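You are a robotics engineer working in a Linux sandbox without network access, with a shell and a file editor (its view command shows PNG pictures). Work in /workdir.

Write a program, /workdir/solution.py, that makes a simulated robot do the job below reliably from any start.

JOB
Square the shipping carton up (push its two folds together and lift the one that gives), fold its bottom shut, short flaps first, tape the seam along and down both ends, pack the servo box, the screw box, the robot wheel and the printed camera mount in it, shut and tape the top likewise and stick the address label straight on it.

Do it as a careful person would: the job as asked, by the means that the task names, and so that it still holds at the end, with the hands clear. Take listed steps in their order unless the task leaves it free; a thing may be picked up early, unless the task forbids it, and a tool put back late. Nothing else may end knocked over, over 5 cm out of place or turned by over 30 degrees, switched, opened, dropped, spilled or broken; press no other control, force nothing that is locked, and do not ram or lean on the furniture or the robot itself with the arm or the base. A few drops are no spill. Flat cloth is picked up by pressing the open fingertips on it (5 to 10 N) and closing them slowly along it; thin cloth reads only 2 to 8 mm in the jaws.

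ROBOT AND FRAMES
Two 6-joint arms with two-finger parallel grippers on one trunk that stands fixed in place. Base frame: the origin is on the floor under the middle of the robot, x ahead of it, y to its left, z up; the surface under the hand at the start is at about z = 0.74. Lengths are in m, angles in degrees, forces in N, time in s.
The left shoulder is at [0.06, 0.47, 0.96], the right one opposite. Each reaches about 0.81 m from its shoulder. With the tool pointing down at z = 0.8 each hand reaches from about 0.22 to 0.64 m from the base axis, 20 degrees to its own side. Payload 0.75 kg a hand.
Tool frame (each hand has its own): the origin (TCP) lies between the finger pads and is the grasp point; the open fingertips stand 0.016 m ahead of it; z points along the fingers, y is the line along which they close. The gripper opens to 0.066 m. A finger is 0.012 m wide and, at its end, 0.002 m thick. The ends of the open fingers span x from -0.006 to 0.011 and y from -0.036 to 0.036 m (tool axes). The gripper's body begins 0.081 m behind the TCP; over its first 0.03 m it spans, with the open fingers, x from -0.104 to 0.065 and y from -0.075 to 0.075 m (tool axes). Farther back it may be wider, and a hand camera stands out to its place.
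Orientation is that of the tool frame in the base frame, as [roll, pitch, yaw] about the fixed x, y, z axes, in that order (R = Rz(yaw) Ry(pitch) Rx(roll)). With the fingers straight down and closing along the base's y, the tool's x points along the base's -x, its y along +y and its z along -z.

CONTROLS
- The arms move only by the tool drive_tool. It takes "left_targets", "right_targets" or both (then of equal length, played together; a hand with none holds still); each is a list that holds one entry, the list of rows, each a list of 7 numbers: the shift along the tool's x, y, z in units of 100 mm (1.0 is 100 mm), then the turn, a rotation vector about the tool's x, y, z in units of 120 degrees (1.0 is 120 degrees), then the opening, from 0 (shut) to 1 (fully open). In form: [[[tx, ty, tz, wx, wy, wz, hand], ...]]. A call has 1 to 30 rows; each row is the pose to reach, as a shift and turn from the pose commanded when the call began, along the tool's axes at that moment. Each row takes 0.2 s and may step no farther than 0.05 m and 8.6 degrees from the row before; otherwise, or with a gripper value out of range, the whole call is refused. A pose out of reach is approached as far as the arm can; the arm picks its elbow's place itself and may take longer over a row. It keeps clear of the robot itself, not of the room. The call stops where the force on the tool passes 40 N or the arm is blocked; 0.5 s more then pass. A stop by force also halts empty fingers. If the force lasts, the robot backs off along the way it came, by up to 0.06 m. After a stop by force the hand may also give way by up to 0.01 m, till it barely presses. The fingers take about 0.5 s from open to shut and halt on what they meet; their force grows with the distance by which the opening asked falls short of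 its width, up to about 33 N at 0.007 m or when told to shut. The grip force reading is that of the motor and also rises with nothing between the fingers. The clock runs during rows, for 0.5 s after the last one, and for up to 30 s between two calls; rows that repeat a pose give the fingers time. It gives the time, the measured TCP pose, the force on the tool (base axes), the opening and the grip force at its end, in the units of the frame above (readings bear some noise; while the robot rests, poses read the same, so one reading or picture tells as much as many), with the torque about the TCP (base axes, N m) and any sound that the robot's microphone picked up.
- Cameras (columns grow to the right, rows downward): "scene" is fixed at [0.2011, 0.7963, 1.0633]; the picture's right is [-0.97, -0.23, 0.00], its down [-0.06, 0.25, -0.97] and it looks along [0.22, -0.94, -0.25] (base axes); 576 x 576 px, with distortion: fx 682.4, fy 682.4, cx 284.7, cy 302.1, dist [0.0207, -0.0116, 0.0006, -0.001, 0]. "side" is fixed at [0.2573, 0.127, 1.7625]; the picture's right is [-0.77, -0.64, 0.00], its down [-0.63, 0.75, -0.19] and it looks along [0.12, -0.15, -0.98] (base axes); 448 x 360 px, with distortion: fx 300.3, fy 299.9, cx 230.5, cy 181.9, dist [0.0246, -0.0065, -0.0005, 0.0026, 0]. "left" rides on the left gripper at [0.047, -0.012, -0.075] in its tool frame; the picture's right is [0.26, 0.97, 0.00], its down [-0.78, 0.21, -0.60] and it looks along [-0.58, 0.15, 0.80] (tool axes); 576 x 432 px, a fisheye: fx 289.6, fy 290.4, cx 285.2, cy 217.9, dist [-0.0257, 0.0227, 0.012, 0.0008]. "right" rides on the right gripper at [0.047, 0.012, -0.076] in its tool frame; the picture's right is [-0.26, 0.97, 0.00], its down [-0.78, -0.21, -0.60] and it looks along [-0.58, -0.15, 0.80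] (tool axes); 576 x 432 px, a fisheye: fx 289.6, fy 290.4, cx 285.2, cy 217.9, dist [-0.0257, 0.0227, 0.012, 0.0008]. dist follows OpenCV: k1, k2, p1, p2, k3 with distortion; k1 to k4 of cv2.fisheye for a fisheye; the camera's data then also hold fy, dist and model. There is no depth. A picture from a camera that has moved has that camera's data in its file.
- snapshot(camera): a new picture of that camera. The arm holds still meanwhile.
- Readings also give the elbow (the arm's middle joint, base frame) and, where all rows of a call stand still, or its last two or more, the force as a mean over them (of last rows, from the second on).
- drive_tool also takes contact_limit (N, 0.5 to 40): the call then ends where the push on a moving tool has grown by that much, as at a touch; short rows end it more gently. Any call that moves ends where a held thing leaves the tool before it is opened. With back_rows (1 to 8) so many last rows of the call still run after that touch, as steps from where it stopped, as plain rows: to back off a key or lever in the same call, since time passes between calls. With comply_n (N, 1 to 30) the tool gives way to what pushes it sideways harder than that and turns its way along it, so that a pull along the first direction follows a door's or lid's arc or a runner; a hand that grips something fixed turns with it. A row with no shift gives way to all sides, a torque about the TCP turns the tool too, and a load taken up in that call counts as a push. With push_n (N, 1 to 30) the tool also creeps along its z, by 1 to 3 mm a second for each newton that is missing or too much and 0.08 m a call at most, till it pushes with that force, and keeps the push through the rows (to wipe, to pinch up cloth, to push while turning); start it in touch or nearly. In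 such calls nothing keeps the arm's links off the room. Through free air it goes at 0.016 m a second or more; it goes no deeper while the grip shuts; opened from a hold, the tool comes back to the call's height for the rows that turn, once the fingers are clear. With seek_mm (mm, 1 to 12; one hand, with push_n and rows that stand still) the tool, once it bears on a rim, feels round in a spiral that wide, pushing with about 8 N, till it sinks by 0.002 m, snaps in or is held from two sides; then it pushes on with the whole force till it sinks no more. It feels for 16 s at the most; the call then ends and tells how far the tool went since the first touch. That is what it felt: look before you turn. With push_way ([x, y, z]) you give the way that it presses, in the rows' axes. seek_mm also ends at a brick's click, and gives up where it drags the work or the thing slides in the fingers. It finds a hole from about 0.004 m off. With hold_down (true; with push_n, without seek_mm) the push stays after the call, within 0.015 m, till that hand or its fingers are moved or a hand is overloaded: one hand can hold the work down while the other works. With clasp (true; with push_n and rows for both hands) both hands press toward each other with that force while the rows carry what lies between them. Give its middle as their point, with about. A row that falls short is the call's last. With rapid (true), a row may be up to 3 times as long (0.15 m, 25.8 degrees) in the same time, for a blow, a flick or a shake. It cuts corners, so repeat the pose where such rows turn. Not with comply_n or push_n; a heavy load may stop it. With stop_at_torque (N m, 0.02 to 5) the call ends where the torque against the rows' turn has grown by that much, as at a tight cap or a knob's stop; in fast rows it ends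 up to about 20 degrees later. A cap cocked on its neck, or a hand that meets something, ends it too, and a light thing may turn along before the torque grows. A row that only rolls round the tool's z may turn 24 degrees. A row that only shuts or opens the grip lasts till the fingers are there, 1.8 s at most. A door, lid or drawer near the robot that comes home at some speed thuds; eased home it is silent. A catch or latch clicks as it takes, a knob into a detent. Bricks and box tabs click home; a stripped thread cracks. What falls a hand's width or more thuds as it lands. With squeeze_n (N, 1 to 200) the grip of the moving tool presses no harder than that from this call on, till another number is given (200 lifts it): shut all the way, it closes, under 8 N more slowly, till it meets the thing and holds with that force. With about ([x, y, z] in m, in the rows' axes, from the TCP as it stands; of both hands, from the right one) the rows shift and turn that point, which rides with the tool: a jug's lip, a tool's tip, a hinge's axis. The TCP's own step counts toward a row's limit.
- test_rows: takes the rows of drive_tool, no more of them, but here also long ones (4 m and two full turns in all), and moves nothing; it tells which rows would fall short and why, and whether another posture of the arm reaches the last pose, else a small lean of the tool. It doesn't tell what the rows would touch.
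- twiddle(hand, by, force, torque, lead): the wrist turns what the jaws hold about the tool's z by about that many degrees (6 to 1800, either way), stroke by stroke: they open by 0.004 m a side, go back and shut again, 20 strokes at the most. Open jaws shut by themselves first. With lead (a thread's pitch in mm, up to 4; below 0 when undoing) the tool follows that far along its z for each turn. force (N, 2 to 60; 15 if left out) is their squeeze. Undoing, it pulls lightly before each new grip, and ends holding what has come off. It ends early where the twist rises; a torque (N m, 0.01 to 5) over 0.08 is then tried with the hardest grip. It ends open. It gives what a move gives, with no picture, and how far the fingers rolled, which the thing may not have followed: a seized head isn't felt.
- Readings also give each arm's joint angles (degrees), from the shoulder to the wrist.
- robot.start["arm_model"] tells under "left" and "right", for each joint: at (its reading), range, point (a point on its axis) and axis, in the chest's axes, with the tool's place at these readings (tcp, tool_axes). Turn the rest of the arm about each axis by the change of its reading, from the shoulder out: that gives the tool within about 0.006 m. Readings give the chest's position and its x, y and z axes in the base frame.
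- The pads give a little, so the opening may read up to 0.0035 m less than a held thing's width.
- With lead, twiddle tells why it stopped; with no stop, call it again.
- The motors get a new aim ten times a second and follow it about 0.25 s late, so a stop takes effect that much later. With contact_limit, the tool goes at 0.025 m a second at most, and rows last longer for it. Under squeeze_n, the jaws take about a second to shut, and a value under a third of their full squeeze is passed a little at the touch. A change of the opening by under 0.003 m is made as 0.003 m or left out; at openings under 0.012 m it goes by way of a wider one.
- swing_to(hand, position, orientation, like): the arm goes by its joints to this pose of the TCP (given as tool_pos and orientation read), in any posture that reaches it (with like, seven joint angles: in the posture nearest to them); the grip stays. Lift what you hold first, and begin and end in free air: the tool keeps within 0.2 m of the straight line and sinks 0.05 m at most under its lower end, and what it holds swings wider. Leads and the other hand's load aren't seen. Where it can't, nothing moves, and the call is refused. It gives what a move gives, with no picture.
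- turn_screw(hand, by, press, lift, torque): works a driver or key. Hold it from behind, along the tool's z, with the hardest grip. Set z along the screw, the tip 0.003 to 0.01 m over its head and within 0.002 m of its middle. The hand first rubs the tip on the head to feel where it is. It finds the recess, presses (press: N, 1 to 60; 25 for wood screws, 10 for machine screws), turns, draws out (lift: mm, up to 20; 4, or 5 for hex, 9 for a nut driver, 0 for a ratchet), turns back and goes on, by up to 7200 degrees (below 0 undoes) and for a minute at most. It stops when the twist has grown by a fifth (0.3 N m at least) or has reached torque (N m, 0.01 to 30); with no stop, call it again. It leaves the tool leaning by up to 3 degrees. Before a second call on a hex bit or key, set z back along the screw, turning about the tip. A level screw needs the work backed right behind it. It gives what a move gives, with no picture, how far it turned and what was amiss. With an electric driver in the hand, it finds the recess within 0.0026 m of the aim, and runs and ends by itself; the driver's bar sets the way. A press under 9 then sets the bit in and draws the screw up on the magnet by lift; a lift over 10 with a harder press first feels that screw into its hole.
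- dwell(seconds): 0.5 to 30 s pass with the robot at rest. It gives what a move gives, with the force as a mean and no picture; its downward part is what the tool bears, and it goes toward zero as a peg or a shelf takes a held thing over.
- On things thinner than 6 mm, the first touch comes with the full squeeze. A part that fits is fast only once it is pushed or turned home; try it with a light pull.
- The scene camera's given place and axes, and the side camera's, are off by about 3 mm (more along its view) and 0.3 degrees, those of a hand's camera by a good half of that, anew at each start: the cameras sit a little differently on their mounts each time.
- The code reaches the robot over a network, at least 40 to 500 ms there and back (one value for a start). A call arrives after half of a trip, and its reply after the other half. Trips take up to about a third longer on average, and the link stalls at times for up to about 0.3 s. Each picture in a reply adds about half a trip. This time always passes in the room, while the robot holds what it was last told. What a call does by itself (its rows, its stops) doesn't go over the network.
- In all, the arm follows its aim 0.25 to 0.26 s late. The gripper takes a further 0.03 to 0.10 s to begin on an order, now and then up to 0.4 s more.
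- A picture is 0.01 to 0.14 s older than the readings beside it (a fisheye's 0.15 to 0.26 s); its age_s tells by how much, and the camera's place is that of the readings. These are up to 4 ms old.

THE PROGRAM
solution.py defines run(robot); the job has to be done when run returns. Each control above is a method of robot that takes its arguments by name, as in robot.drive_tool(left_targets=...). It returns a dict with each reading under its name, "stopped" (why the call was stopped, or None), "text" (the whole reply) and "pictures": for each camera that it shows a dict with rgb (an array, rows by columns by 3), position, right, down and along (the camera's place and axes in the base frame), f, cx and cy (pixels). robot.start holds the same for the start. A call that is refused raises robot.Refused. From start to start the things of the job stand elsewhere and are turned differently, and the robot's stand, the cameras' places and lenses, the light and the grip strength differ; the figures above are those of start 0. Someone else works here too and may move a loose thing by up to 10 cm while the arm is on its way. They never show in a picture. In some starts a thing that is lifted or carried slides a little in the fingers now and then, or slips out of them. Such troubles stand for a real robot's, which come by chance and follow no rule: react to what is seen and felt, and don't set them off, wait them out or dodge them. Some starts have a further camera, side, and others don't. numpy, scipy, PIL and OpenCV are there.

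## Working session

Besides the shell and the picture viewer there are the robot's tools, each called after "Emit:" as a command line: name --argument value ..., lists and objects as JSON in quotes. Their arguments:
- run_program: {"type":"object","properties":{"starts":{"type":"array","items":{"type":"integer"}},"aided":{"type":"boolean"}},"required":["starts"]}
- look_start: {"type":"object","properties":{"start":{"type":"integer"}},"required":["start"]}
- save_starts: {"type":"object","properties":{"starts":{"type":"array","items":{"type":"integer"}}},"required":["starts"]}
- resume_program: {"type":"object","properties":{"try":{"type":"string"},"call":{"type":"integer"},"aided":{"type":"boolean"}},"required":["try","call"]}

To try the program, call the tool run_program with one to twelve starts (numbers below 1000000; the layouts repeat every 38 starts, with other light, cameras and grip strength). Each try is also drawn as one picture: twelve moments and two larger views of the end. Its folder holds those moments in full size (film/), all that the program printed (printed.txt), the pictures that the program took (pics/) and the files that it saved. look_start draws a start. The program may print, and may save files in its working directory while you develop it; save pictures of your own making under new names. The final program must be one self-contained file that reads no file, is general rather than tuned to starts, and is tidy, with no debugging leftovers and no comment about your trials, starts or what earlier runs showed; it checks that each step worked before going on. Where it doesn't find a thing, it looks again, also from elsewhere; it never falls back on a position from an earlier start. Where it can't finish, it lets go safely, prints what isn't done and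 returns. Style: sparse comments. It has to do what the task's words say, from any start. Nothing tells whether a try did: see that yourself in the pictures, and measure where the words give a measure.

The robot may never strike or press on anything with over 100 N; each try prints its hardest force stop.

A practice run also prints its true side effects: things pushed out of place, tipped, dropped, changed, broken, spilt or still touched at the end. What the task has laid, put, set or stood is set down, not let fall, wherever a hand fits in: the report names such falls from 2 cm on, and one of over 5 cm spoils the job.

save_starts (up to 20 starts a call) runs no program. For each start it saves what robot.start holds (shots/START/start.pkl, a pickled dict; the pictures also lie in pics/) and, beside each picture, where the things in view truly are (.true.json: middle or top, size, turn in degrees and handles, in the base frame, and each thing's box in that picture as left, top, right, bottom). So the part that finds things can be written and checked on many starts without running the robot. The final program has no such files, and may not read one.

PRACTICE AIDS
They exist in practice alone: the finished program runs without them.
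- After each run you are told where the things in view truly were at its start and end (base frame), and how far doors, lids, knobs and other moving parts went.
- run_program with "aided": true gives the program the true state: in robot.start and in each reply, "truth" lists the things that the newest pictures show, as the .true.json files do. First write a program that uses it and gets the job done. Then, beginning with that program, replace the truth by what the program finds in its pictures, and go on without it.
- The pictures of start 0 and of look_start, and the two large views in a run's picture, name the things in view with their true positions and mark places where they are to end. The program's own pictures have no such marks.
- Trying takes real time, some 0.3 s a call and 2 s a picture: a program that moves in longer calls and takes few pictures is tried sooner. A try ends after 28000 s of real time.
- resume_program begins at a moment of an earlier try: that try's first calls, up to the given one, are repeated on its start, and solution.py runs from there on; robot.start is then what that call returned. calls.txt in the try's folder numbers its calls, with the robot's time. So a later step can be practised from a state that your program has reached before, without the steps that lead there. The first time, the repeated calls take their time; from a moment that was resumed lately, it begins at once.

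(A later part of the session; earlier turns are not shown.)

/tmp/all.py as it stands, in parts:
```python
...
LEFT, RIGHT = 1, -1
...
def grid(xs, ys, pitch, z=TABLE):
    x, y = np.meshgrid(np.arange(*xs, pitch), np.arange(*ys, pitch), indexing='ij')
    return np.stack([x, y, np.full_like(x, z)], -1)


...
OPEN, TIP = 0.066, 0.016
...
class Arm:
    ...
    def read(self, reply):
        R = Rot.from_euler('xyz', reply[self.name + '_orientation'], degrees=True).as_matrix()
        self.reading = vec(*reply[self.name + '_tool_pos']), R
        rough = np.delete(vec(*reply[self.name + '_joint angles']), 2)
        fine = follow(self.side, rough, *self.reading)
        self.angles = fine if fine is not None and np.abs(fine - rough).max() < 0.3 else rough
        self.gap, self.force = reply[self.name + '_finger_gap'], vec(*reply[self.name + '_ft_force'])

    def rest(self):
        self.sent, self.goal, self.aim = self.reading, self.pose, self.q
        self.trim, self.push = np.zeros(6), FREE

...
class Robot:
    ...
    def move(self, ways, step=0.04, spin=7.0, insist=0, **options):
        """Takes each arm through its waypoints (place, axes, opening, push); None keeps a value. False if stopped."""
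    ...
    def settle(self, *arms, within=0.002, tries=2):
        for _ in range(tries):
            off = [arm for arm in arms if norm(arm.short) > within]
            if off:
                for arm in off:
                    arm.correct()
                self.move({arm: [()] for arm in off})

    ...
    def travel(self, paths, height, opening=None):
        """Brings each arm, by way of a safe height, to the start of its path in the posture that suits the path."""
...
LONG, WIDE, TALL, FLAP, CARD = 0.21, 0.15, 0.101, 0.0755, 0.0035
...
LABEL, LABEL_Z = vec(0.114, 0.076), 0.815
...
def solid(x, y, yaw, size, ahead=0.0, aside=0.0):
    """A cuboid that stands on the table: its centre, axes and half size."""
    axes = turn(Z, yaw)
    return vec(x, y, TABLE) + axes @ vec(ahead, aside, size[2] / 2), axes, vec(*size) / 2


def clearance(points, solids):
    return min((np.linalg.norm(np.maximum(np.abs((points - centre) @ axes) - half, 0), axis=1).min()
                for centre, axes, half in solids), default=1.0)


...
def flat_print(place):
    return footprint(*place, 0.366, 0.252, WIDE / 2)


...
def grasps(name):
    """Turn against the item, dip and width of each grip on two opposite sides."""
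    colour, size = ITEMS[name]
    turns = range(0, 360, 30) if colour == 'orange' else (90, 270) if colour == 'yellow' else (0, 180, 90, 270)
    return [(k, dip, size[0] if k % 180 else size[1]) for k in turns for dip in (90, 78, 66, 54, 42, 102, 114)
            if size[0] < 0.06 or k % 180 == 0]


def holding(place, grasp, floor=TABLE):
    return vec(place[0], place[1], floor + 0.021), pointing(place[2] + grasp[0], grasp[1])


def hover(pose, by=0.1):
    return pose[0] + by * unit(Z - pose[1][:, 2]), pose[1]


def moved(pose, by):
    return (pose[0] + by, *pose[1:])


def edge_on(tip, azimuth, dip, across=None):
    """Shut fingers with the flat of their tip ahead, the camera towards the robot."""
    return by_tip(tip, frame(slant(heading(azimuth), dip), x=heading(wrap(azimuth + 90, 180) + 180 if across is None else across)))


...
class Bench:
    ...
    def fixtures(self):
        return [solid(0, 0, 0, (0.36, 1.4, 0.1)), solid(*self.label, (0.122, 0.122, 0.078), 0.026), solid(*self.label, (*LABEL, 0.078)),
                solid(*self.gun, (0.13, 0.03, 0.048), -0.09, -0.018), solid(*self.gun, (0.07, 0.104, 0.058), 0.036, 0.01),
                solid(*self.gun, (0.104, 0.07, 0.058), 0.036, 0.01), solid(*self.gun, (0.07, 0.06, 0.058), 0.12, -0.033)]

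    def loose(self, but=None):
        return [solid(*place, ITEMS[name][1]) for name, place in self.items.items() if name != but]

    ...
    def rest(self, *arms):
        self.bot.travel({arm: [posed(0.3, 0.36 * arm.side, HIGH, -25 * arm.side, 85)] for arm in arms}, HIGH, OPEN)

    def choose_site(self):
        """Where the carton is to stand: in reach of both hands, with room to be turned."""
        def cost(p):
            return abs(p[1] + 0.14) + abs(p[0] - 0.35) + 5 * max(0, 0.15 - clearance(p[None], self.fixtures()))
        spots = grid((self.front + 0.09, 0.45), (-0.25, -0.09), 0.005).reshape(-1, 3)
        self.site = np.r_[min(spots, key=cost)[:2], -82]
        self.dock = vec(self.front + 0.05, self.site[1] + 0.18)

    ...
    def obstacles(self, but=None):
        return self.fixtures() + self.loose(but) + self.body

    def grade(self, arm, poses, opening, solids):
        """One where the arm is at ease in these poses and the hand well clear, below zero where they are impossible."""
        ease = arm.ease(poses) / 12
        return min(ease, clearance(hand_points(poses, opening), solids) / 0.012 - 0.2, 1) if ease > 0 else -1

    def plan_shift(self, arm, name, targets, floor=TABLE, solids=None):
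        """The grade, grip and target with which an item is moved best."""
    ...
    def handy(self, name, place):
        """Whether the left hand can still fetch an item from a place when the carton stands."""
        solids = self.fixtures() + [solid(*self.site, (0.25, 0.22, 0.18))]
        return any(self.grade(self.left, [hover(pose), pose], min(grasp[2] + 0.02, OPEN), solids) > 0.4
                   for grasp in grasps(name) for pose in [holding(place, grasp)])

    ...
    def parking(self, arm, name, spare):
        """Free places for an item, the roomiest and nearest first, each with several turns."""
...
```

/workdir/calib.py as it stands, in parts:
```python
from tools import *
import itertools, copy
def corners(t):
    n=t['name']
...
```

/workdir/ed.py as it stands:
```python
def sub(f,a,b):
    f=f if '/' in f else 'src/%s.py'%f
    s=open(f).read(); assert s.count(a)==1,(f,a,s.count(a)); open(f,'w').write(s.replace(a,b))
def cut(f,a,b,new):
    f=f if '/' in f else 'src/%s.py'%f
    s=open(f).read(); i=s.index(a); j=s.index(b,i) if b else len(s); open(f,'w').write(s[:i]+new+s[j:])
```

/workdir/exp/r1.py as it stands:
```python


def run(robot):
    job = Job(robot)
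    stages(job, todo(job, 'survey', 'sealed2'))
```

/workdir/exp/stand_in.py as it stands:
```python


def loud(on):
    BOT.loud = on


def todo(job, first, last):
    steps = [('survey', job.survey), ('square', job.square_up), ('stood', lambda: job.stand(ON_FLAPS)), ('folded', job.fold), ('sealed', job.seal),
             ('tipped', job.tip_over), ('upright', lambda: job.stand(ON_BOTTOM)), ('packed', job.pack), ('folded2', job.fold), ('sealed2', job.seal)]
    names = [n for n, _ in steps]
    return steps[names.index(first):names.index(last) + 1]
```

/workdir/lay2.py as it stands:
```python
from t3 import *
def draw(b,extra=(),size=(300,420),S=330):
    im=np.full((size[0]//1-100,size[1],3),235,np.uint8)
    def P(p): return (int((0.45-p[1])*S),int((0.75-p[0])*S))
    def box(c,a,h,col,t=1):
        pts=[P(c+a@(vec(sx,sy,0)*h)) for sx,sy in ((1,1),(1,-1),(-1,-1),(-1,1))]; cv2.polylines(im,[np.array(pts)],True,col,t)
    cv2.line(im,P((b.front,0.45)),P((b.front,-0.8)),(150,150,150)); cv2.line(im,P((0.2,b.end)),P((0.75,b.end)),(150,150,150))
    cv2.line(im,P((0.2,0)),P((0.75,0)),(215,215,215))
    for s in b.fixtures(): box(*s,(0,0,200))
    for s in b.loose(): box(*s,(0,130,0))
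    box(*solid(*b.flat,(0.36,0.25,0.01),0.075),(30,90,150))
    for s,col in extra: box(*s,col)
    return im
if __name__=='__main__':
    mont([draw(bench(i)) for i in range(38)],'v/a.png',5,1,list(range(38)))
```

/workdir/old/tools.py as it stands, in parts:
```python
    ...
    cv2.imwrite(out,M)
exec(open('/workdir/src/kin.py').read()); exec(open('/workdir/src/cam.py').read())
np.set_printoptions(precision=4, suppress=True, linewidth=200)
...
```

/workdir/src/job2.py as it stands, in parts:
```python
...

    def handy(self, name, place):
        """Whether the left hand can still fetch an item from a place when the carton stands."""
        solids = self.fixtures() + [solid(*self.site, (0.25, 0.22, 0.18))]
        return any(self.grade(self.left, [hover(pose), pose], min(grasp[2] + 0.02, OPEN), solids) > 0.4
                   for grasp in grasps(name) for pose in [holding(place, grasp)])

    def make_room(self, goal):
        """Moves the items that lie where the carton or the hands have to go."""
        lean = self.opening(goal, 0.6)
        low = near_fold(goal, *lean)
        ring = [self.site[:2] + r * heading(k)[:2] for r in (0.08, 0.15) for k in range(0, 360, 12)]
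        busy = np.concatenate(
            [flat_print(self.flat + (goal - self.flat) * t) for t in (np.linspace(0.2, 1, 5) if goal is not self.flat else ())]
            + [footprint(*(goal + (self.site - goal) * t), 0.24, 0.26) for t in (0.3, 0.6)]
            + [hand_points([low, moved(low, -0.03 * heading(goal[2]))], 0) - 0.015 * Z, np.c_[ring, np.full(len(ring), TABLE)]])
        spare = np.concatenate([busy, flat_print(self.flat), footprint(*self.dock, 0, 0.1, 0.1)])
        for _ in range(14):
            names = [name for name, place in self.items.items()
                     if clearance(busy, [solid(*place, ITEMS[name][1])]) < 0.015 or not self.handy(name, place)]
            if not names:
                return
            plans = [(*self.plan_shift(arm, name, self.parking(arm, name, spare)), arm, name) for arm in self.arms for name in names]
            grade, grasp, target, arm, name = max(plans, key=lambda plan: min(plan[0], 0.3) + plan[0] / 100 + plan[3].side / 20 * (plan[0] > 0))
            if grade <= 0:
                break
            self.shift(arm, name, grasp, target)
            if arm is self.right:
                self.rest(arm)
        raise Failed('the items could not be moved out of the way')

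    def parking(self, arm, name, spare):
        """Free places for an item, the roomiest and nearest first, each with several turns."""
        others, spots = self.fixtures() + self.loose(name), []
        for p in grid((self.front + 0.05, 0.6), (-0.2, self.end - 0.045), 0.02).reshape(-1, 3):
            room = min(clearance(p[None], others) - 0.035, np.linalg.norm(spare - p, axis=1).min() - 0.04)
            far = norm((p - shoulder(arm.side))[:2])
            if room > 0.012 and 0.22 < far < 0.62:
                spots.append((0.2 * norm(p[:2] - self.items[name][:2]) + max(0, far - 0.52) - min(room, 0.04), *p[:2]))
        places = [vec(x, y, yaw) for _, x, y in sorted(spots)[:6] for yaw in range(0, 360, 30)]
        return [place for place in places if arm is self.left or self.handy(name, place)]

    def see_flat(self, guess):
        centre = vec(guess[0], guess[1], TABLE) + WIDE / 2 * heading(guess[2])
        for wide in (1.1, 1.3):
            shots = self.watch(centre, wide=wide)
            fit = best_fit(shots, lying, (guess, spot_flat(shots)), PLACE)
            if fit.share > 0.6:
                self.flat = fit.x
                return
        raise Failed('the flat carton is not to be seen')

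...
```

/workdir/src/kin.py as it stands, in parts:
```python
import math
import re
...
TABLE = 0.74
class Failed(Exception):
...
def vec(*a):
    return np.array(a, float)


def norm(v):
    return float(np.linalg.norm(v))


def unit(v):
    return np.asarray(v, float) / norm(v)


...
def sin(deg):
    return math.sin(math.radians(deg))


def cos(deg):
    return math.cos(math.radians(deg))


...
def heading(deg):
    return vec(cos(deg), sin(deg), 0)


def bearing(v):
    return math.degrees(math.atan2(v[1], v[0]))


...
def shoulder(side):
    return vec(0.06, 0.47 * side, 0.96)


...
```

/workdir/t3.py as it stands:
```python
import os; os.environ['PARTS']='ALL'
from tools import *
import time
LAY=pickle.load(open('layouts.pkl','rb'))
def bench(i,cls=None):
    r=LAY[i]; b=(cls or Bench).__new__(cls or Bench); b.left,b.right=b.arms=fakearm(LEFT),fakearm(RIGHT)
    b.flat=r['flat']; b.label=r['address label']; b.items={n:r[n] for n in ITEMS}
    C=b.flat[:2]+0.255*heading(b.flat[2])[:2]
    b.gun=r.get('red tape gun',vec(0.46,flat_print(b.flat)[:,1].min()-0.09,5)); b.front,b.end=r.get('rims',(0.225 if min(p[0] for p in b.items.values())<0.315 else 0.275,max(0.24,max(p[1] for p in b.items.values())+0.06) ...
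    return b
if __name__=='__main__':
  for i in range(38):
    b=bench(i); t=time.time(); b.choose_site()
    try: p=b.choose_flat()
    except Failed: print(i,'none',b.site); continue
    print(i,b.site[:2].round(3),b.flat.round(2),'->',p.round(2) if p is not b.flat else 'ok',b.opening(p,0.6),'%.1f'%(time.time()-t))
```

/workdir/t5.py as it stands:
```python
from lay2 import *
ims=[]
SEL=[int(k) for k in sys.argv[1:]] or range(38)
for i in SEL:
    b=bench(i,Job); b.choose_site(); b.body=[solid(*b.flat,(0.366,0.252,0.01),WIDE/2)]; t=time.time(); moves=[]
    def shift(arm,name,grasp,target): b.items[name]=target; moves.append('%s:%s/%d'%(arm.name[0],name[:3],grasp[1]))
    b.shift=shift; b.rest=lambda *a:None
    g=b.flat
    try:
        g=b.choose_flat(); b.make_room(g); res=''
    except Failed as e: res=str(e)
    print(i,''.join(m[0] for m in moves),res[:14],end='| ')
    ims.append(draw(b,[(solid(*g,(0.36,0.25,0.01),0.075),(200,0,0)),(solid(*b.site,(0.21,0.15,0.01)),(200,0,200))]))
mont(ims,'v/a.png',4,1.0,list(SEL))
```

View /workdir/v/a.png

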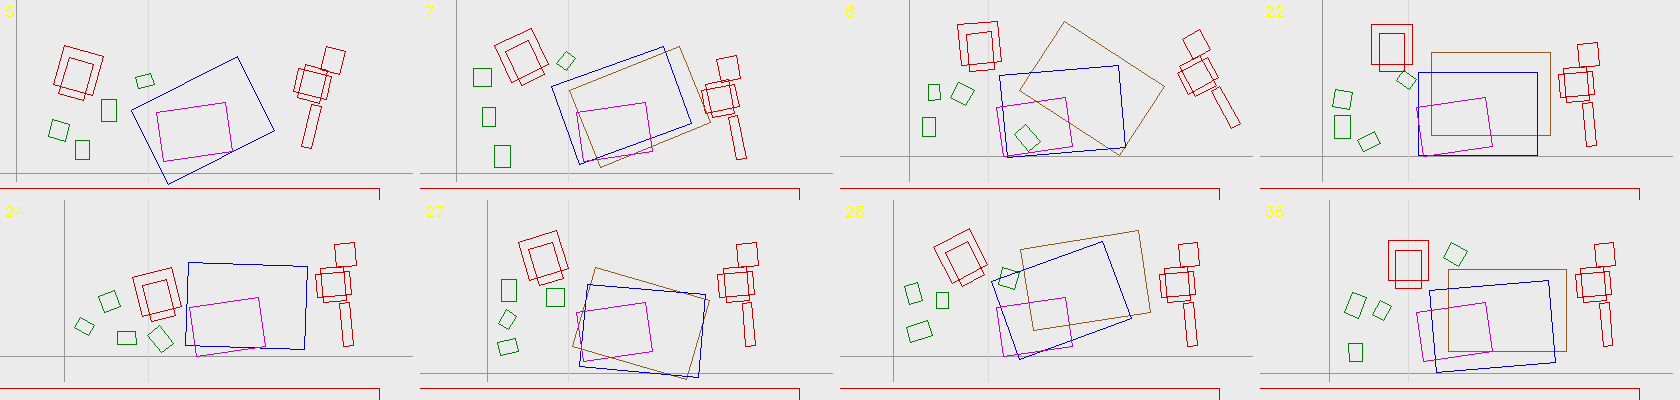

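```bash
cd /workdir && cat > t10.py <<'E'
from t3 import *
for i in range(38):
    b=bench(i,Job); b.choose_site(); b.body=[solid(*b.flat,(0.366,0.252,0.01),WIDE/2)]
    for n,p in b.items.items():
        if b.handy(n,p): continue
        out=[]
        for arm in b.arms:
            for k in (0,-15,15,-30,30):
                G=[(round(b.grade(arm,[hover(holding(p,g),0.06),holding(p,g)],min(g[2]+0.02,OPEN),b.fixtures()+b.body),1),g[1]) for g0 in grasps(n) for g in [(g0[0]+k,)+g0[1:]]]
                if max(G)[0]>0: out.append('%s%+d:%.1f/%d'%(arm.name[0],k,*max(G)))
        print(i,n[:5],p.round(2),*out)
E
python3 t10.py
```

```text
0 camer [ 0.4   0.06 89.  ] l+0:1.0/54 l-15:0.7/54 l+15:1.0/114 l-30:0.6/102 l+30:1.0/114 r+0:0.3/54 r+15:0.9/54 r+30:1.0/54
2 servo [   0.32    0.04 -155.  ] l+0:1.0/114 l-15:1.0/102 l+15:1.0/114 l-30:1.0/102 l+30:1.0/114 r+0:1.0/102 r-15:1.0/102 r+15:1.0/114 r-30:1.0/102 r+30:1.0/78
2 robot [  0.42   0.04 156.  ] l+0:1.0/114 l-15:1.0/114 l+15:1.0/114 l-30:1.0/114 l+30:1.0/114 r+0:0.8/66 r-15:1.0/54 r+15:1.0/54 r-30:0.8/66 r+30:0.8/66
5 camer [  0.5    0.01 105.  ] l-15:0.8/42 l-30:1.0/54 r+0:0.9/42 r-15:0.4/42 r+15:1.0/54 r+30:1.0/54
7 servo [  0.3    0.04 161.  ] l+0:1.0/114 l-15:1.0/102 l+15:1.0/114 l-30:1.0/102 l+30:1.0/114 r+0:1.0/90 r-15:1.0/114 r+15:1.0/90 r-30:1.0/114 r+30:1.0/90
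7 camer [  0.56   0.01 -36.  ] r+0:0.7/42 r-15:0.5/42 r+15:0.4/42 r-30:0.6/42
8 servo [   0.33   -0.12 -140.  ] l+30:0.7/42 r+0:1.0/114 r-15:1.0/114 r+15:1.0/114 r-30:1.0/114 r+30:1.0/114
8 robot [   0.44   -0.04 -170.  ] l+0:1.0/114 l-15:1.0/114 l+15:1.0/114 l-30:1.0/114 l+30:1.0/114 r+0:1.0/114 r-15:1.0/114 r+15:1.0/114 r-30:1.0/114 r+30:1.0/114
12 screw [  0.35  -0.01 -94.  ] l+0:1.0/114 l-15:1.0/114 l+15:1.0/114 l-30:1.0/102 l+30:1.0/90 r+0:1.0/114 r-15:1.0/114 r+15:1.0/114 r-30:1.0/90 r+30:1.0/114
13 screw [   0.36   -0.12 -132.  ] l+0:1.0/42 l-15:1.0/54 l+15:0.7/42 l-30:1.0/54 l+30:0.6/42 r+0:1.0/114 r-15:1.0/114 r+15:1.0/114 r-30:1.0/114 r+30:1.0/114
16 robot [ 0.52 -0.03 78.  ] l+0:0.3/42 l-15:0.8/42 l+15:0.8/42 l-30:0.3/42 l+30:0.3/42 r+0:1.0/66 r-15:1.0/66 r+15:1.0/66 r-30:1.0/66 r+30:1.0/66
18 servo [   0.29   -0.02 -115.  ] l+0:1.0/102 l-15:1.0/102 l+15:1.0/102 l-30:1.0/102 l+30:1.0/114 r+0:1.0/102 r-15:1.0/102 r+15:1.0/114 r-30:1.0/102 r+30:1.0/114
20 servo [ 0.46 -0.   11.  ] l+0:0.6/54 l-15:1.0/54 l-30:1.0/114 r+0:1.0/114 r-15:0.9/54 r+15:1.0/114 r-30:0.3/114 r+30:1.0/66
21 servo [  0.36  -0.   -91.  ] l+0:1.0/114 l-15:1.0/114 l+15:1.0/114 l-30:1.0/114 l+30:1.0/90 r+0:1.0/114 r-15:1.0/114 r+15:1.0/114 r-30:1.0/90 r+30:1.0/114
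22 servo [   0.33   -0.02 -132.  ] l+0:1.0/114 l-15:1.0/102 l+15:1.0/114 l-30:1.0/102 l+30:1.0/114 r+0:1.0/114 r-15:1.0/102 r+15:1.0/102 r-30:1.0/102 r+30:1.0/114
22 camer [   0.51    0.01 -125.  ] l+30:0.5/54 r+30:0.2/42
26 camer [  0.45   0.04 105.  ] l+0:1.0/114 l-15:1.0/114 l+15:0.7/114 l-30:1.0/114 l+30:0.6/102 r+0:1.0/42 r-15:0.4/54 r+15:1.0/54 r+30:1.0/66
28 robot [   0.51   -0.06 -104.  ] l-15:0.5/42 l+15:0.5/42 r+0:1.0/114 r-15:1.0/114 r+15:1.0/114 r-30:1.0/114 r+30:1.0/114
28 camer [  0.41  -0.01 -66.  ] l+0:0.5/114 l-15:1.0/114 l+15:0.3/102 l-30:1.0/114 l+30:0.7/66 r+0:1.0/114 r-15:1.0/114 r+15:1.0/114 r-30:1.0/114 r+30:1.0/78
29 servo [  0.34   0.   -65.  ] l+0:1.0/90 l-15:1.0/114 l+15:1.0/114 l-30:1.0/114 l+30:1.0/114 r+0:1.0/114 r-15:1.0/114 r+15:1.0/114 r-30:1.0/114 r+30:1.0/114
30 camer [   0.4     0.02 -103.  ] l+0:1.0/114 l-15:1.0/114 l+15:1.0/114 l-30:1.0/114 l+30:1.0/114 r+0:0.7/114 r-15:0.1/102 r+15:1.0/114 r-30:0.1/102 r+30:1.0/114
32 robot [   0.33   -0.02 -102.  ] l+0:1.0/114 l-15:1.0/114 l+15:1.0/114 l-30:1.0/114 l+30:1.0/114 r+0:1.0/114 r-15:1.0/114 r+15:1.0/114 r-30:1.0/114 r+30:1.0/114
33 servo [ 0.3   0.01 66.  ] l+0:1.0/114 l-15:1.0/102 l+15:1.0/114 l-30:0.9/66 l+30:1.0/114 r+0:1.0/90 r-15:1.0/90 r+15:1.0/114 r-30:0.9/66 r+30:1.0/114
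36 robot [  0.58  -0.14 -29.  ] r+0:1.0/114 r-15:1.0/114 r+15:1.0/114 r-30:1.0/114 r+30:1.0/114
36 camer [   0.39   -0.05 -104.  ] l+0:1.0/114 l-15:1.0/114 l+15:0.8/54 l-30:1.0/114 r+0:1.0/114 r-15:1.0/114 r+15:1.0/114 r-30:1.0/114 r+30:1.0/114
```

```bash
cd /workdir && python3 - <<'E'
from ed import *
cut('job2',"            plans = [(*self.plan_shift(arm, name, self.parking","        raise Failed('the items could not be moved",'''            for arms, avoid in ((self.arms, spare), ([self.right], flat_print(self.flat))):
                plans = [(*self.plan_shift(arm, name, self.parking(arm, name, avoid)), arm, name) for arm in arms for name in names]
                grade, grasp, target, arm, name = max(plans, key=lambda plan: min(plan[0], 0.3) + plan[0] / 100 + plan[3].side / 20 * (plan[0] > 0))
                if grade > 0:
                    self.shift(arm, name, grasp, target)
                    break
            else:
                self.nudge(names[0])
            self.rest(self.right)
''')
sub('job2',"if arm is self.left or self.handy(name, place)]","if self.handy(name, place)]")
sub('job2',"    def handy(self, name, place):",'''    def nudge(self, name):
        """Pushes an item that no hand can take towards the middle of the left hand's reach."""
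        place, solids, plans = self.items[name], self.obstacles(name), []
        spot, aim = vec(*place[:2], TABLE + 0.009), vec(0.36, 0.12, TABLE)
        for way, arm, dip in itertools.product(map(heading, range(0, 360, 20)), self.arms, (75, 60, 48, 38)):
            azimuth, end = bearing(spot - shoulder(arm.side)), spot + 0.06 * way
            back = 0.05 + max(0, -way @ heading(azimuth)) * 0.035 * cos(dip) / sin(dip)
            path = [edge_on(tip, azimuth, dip, azimuth - 90 * arm.side) for tip in (spot - back * way, end - 0.03 * way)]
            if clearance(np.array([(spot + end) / 2, end]), [s for s in solids if s[2][:2].tolist() != (LABEL / 2).tolist()]) > 0.03:
                grade = self.grade(arm, [moved(path[0], 0.06 * Z)] + path, 0, solids)
                plans += [(min(grade, 0.6) / 5 - norm(end - aim), arm, path)] * int(grade > 0.1)
        if not plans:
            raise Failed('the %s is out of reach' % name)
        _, arm, path = max(plans, key=lambda plan: plan[0])
        self.bot.travel({arm: [moved(path[0], 0.02 * Z)] + path}, self.height, 0)
        self.bot.settle(arm)
        self.bot.move({arm: path + [moved(path[1], 0.06 * Z)]}, step=0.012)
        self.search(name)

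    def handy(self, name, place):''')
s=open('src/kin.py').read(); print(s[:120]); open('src/kin.py','w').write(s.replace("import math","import itertools\nimport math",1))
sub('job6',"""        if grade <= 0:
            raise Failed('the %s is out of reach' % name)
        self.shift(arm, name, grasp, target)
        self.rest(arm)
""","""        if grade <= 0:
            return self.nudge(name)
        self.shift(arm, name, grasp, target)
        self.rest(arm)
""")
s=open('t5.py').read()
s=s.replace("b.shift=shift;","""b.bot=type('B',(),dict(travel=lambda s,p,*a:None,settle=lambda *a:None,move=lambda s,w,**k:setattr(b,'path',list(w.values())[0])))()
    def search(name): p=b.path; b.items[name]=b.items[name]+np.r_[0.06*unit(p[1][0]-p[0][0])[:2],20]; moves.append('n')
    b.search=search; b.height=0.9; b.shift=shift;""")
open('t5.py','w').write(s)
E
(python3 t5.py 5 7 8 27 > /tmp/a.txt &  python3 t5.py 22 28 31 36 > /tmp/b.txt; wait); cat /tmp/a.txt /tmp/b.txt
```

```text
import math
import re

import cv2
import numpy as np
from scipy.spatial.transform import Rotation as Rot

X, Y, Z = np.e
5 llrl | 7 lllrl | 8 llnl | 27 lr | 22 lnl | 28 lnl | 31 llllllllllllll the items coul| 36 lnnnnnnnnnnnnn the items coul| 
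```

```bash
cd /workdir && python3 - <<'E'
from ed import *
cut('job2',"    def parking(","    def see_flat",'''    def parking(self, arm, name, spare):
        """Free places for an item, the roomiest and nearest first, each with several turns."""
        others, spots = self.fixtures() + self.loose(name) + [self.standing_room()], []
        for p in grid((self.front + 0.05, 0.6), (-0.1, self.end - 0.045), 0.02).reshape(-1, 3):
            room = min(clearance(p[None], others) - 0.035, np.linalg.norm(spare - p, axis=1).min() - 0.04)
            far, left = (norm((p - shoulder(side))[:2]) for side in (arm.side, LEFT))
            if room > 0.012 and 0.22 < min(far, left) and max(far - 0.04, left) < 0.6:
                spots.append((0.2 * norm(p[:2] - self.items[name][:2]) + max(0, far - 0.52, left - 0.52) - min(room, 0.04), *p[:2]))
        places = (vec(x, y, yaw) for _, x, y in sorted(spots)[:30] for yaw in range(0, 360, 30))
        return list(itertools.islice((place for place in places if self.handy(name, place)), 48))

''')
sub('job2',"""    def handy(self, name, place):""","""    def standing_room(self):
        return solid(*self.site, (0.25, 0.22, 0.18))

    def handy(self, name, place):""")
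sub('job2',"solids = self.fixtures() + [solid(*self.site, (0.25, 0.22, 0.18))]","solids = self.fixtures() + [self.standing_room()]")
s=open('t5.py').read()
s=s.replace("moves.append('%s:%s/%d'%(arm.name[0],name[:3],grasp[1]))","moves.append(arm.name); len(SEL)<3 and print(name,target)")
open('t5.py','w').write(s)
E
(python3 t5.py 31 > /tmp/a.txt &  python3 t5.py 36 > /tmp/b.txt; wait); head -c 600 /tmp/a.txt; echo; head -c 600 /tmp/b.txt
```

```text
servo box [0.325 0.16  0.   ]
servo box [0.325 0.16  0.   ]
servo box [0.325 0.16  0.   ]
servo box [0.325 0.16  0.   ]
servo box [0.325 0.16  0.   ]
servo box [0.325 0.16  0.   ]
servo box [0.325 0.16  0.   ]
servo box [0.325 0.16  0.   ]
servo box [0.325 0.16  0.   ]
servo box [0.325 0.16  0.   ]
servo box [0.325 0.16  0.   ]
servo box [0.325 0.16  0.   ]
servo box [0.325 0.16  0.   ]
servo box [0.325 0.16  0.   ]
31 llllllllllllll the items coul| 
camera mount [  0.415   0.08  150.   ]
robot wheel [ 0.275  0.04  30.   ]
robot wheel [0.535 0.18  0.   ]
36 lrl | 
```

```bash
cd /workdir && ls && wc -l src/* exp/stand_in.py exp/r1.py && cat b.sh mk.sh s.sh
```

```text
__pycache__
armfit.py
b.sh
calib.py
calib2.py
calib3.py
calib4.py
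chk.py
col.py
dims.py
ed.py
exp
faults.pkl
g1.py
g2.py
lay.py
lay2.py
layouts.pkl
mk.sh
old
pics
runs
s.sh
sag.py
sag2.py
shots
solution.py
src
start0
stiff.py
t1.py
t10.py
t2.py
t3.py
t4.py
t5.py
t6.py
t7.py
t8.py
t9.py
tab.py
tools.py
v
  222 src/bot.py
  106 src/cam.py
   93 src/dbg.py
  121 src/job1.py
  197 src/job2.py
   93 src/job3.py
  105 src/job4.py
  144 src/job5.py
  129 src/job6.py
  166 src/kin.py
   90 src/main_dev.py
   73 src/plan.py
   36 src/room.py
  105 src/scene.py
  155 src/see.py
   63 src/shapes.py
   11 exp/stand_in.py
    5 exp/r1.py
 1914 total
#!/bin/bash
# b.sh exp/x.py : dev build
cd /workdir; ./mk.sh kin cam bot see shapes scene room plan $(ls src/job*.py) dbg main_dev "$@"
#!/bin/bash
# mk.sh file... : builds solution.py from parts (bare names are src/NAME.py)
cd /workdir; : > solution.py
for f in "$@"; do if [ -f "$f" ]; then cat "$f"; else cat src/$f.py; fi >> solution.py; done
python3 -m py_compile solution.py
#!/bin/bash
# s.sh RUN START [from-mark] : compact say.txt
f=/workdir/runs/$(printf %03d $1)_start$2/say.txt
if [ -n "$3" ]; then sed -n "/MARK $3\$/,\$p" $f; else cat $f; fi | sed 's/share //; s/ lbf=90//; s/ rbf=90//; s/ bbf=90//; s/ fbf=90//' | awk '{ if ($3=="~") {$1="";$2="";$3=""; printf "%s;", $0; t=1} else {if (t) print ""; t=0; print} }' | tr -s ' ' | cut -c1-${W:-260}
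```

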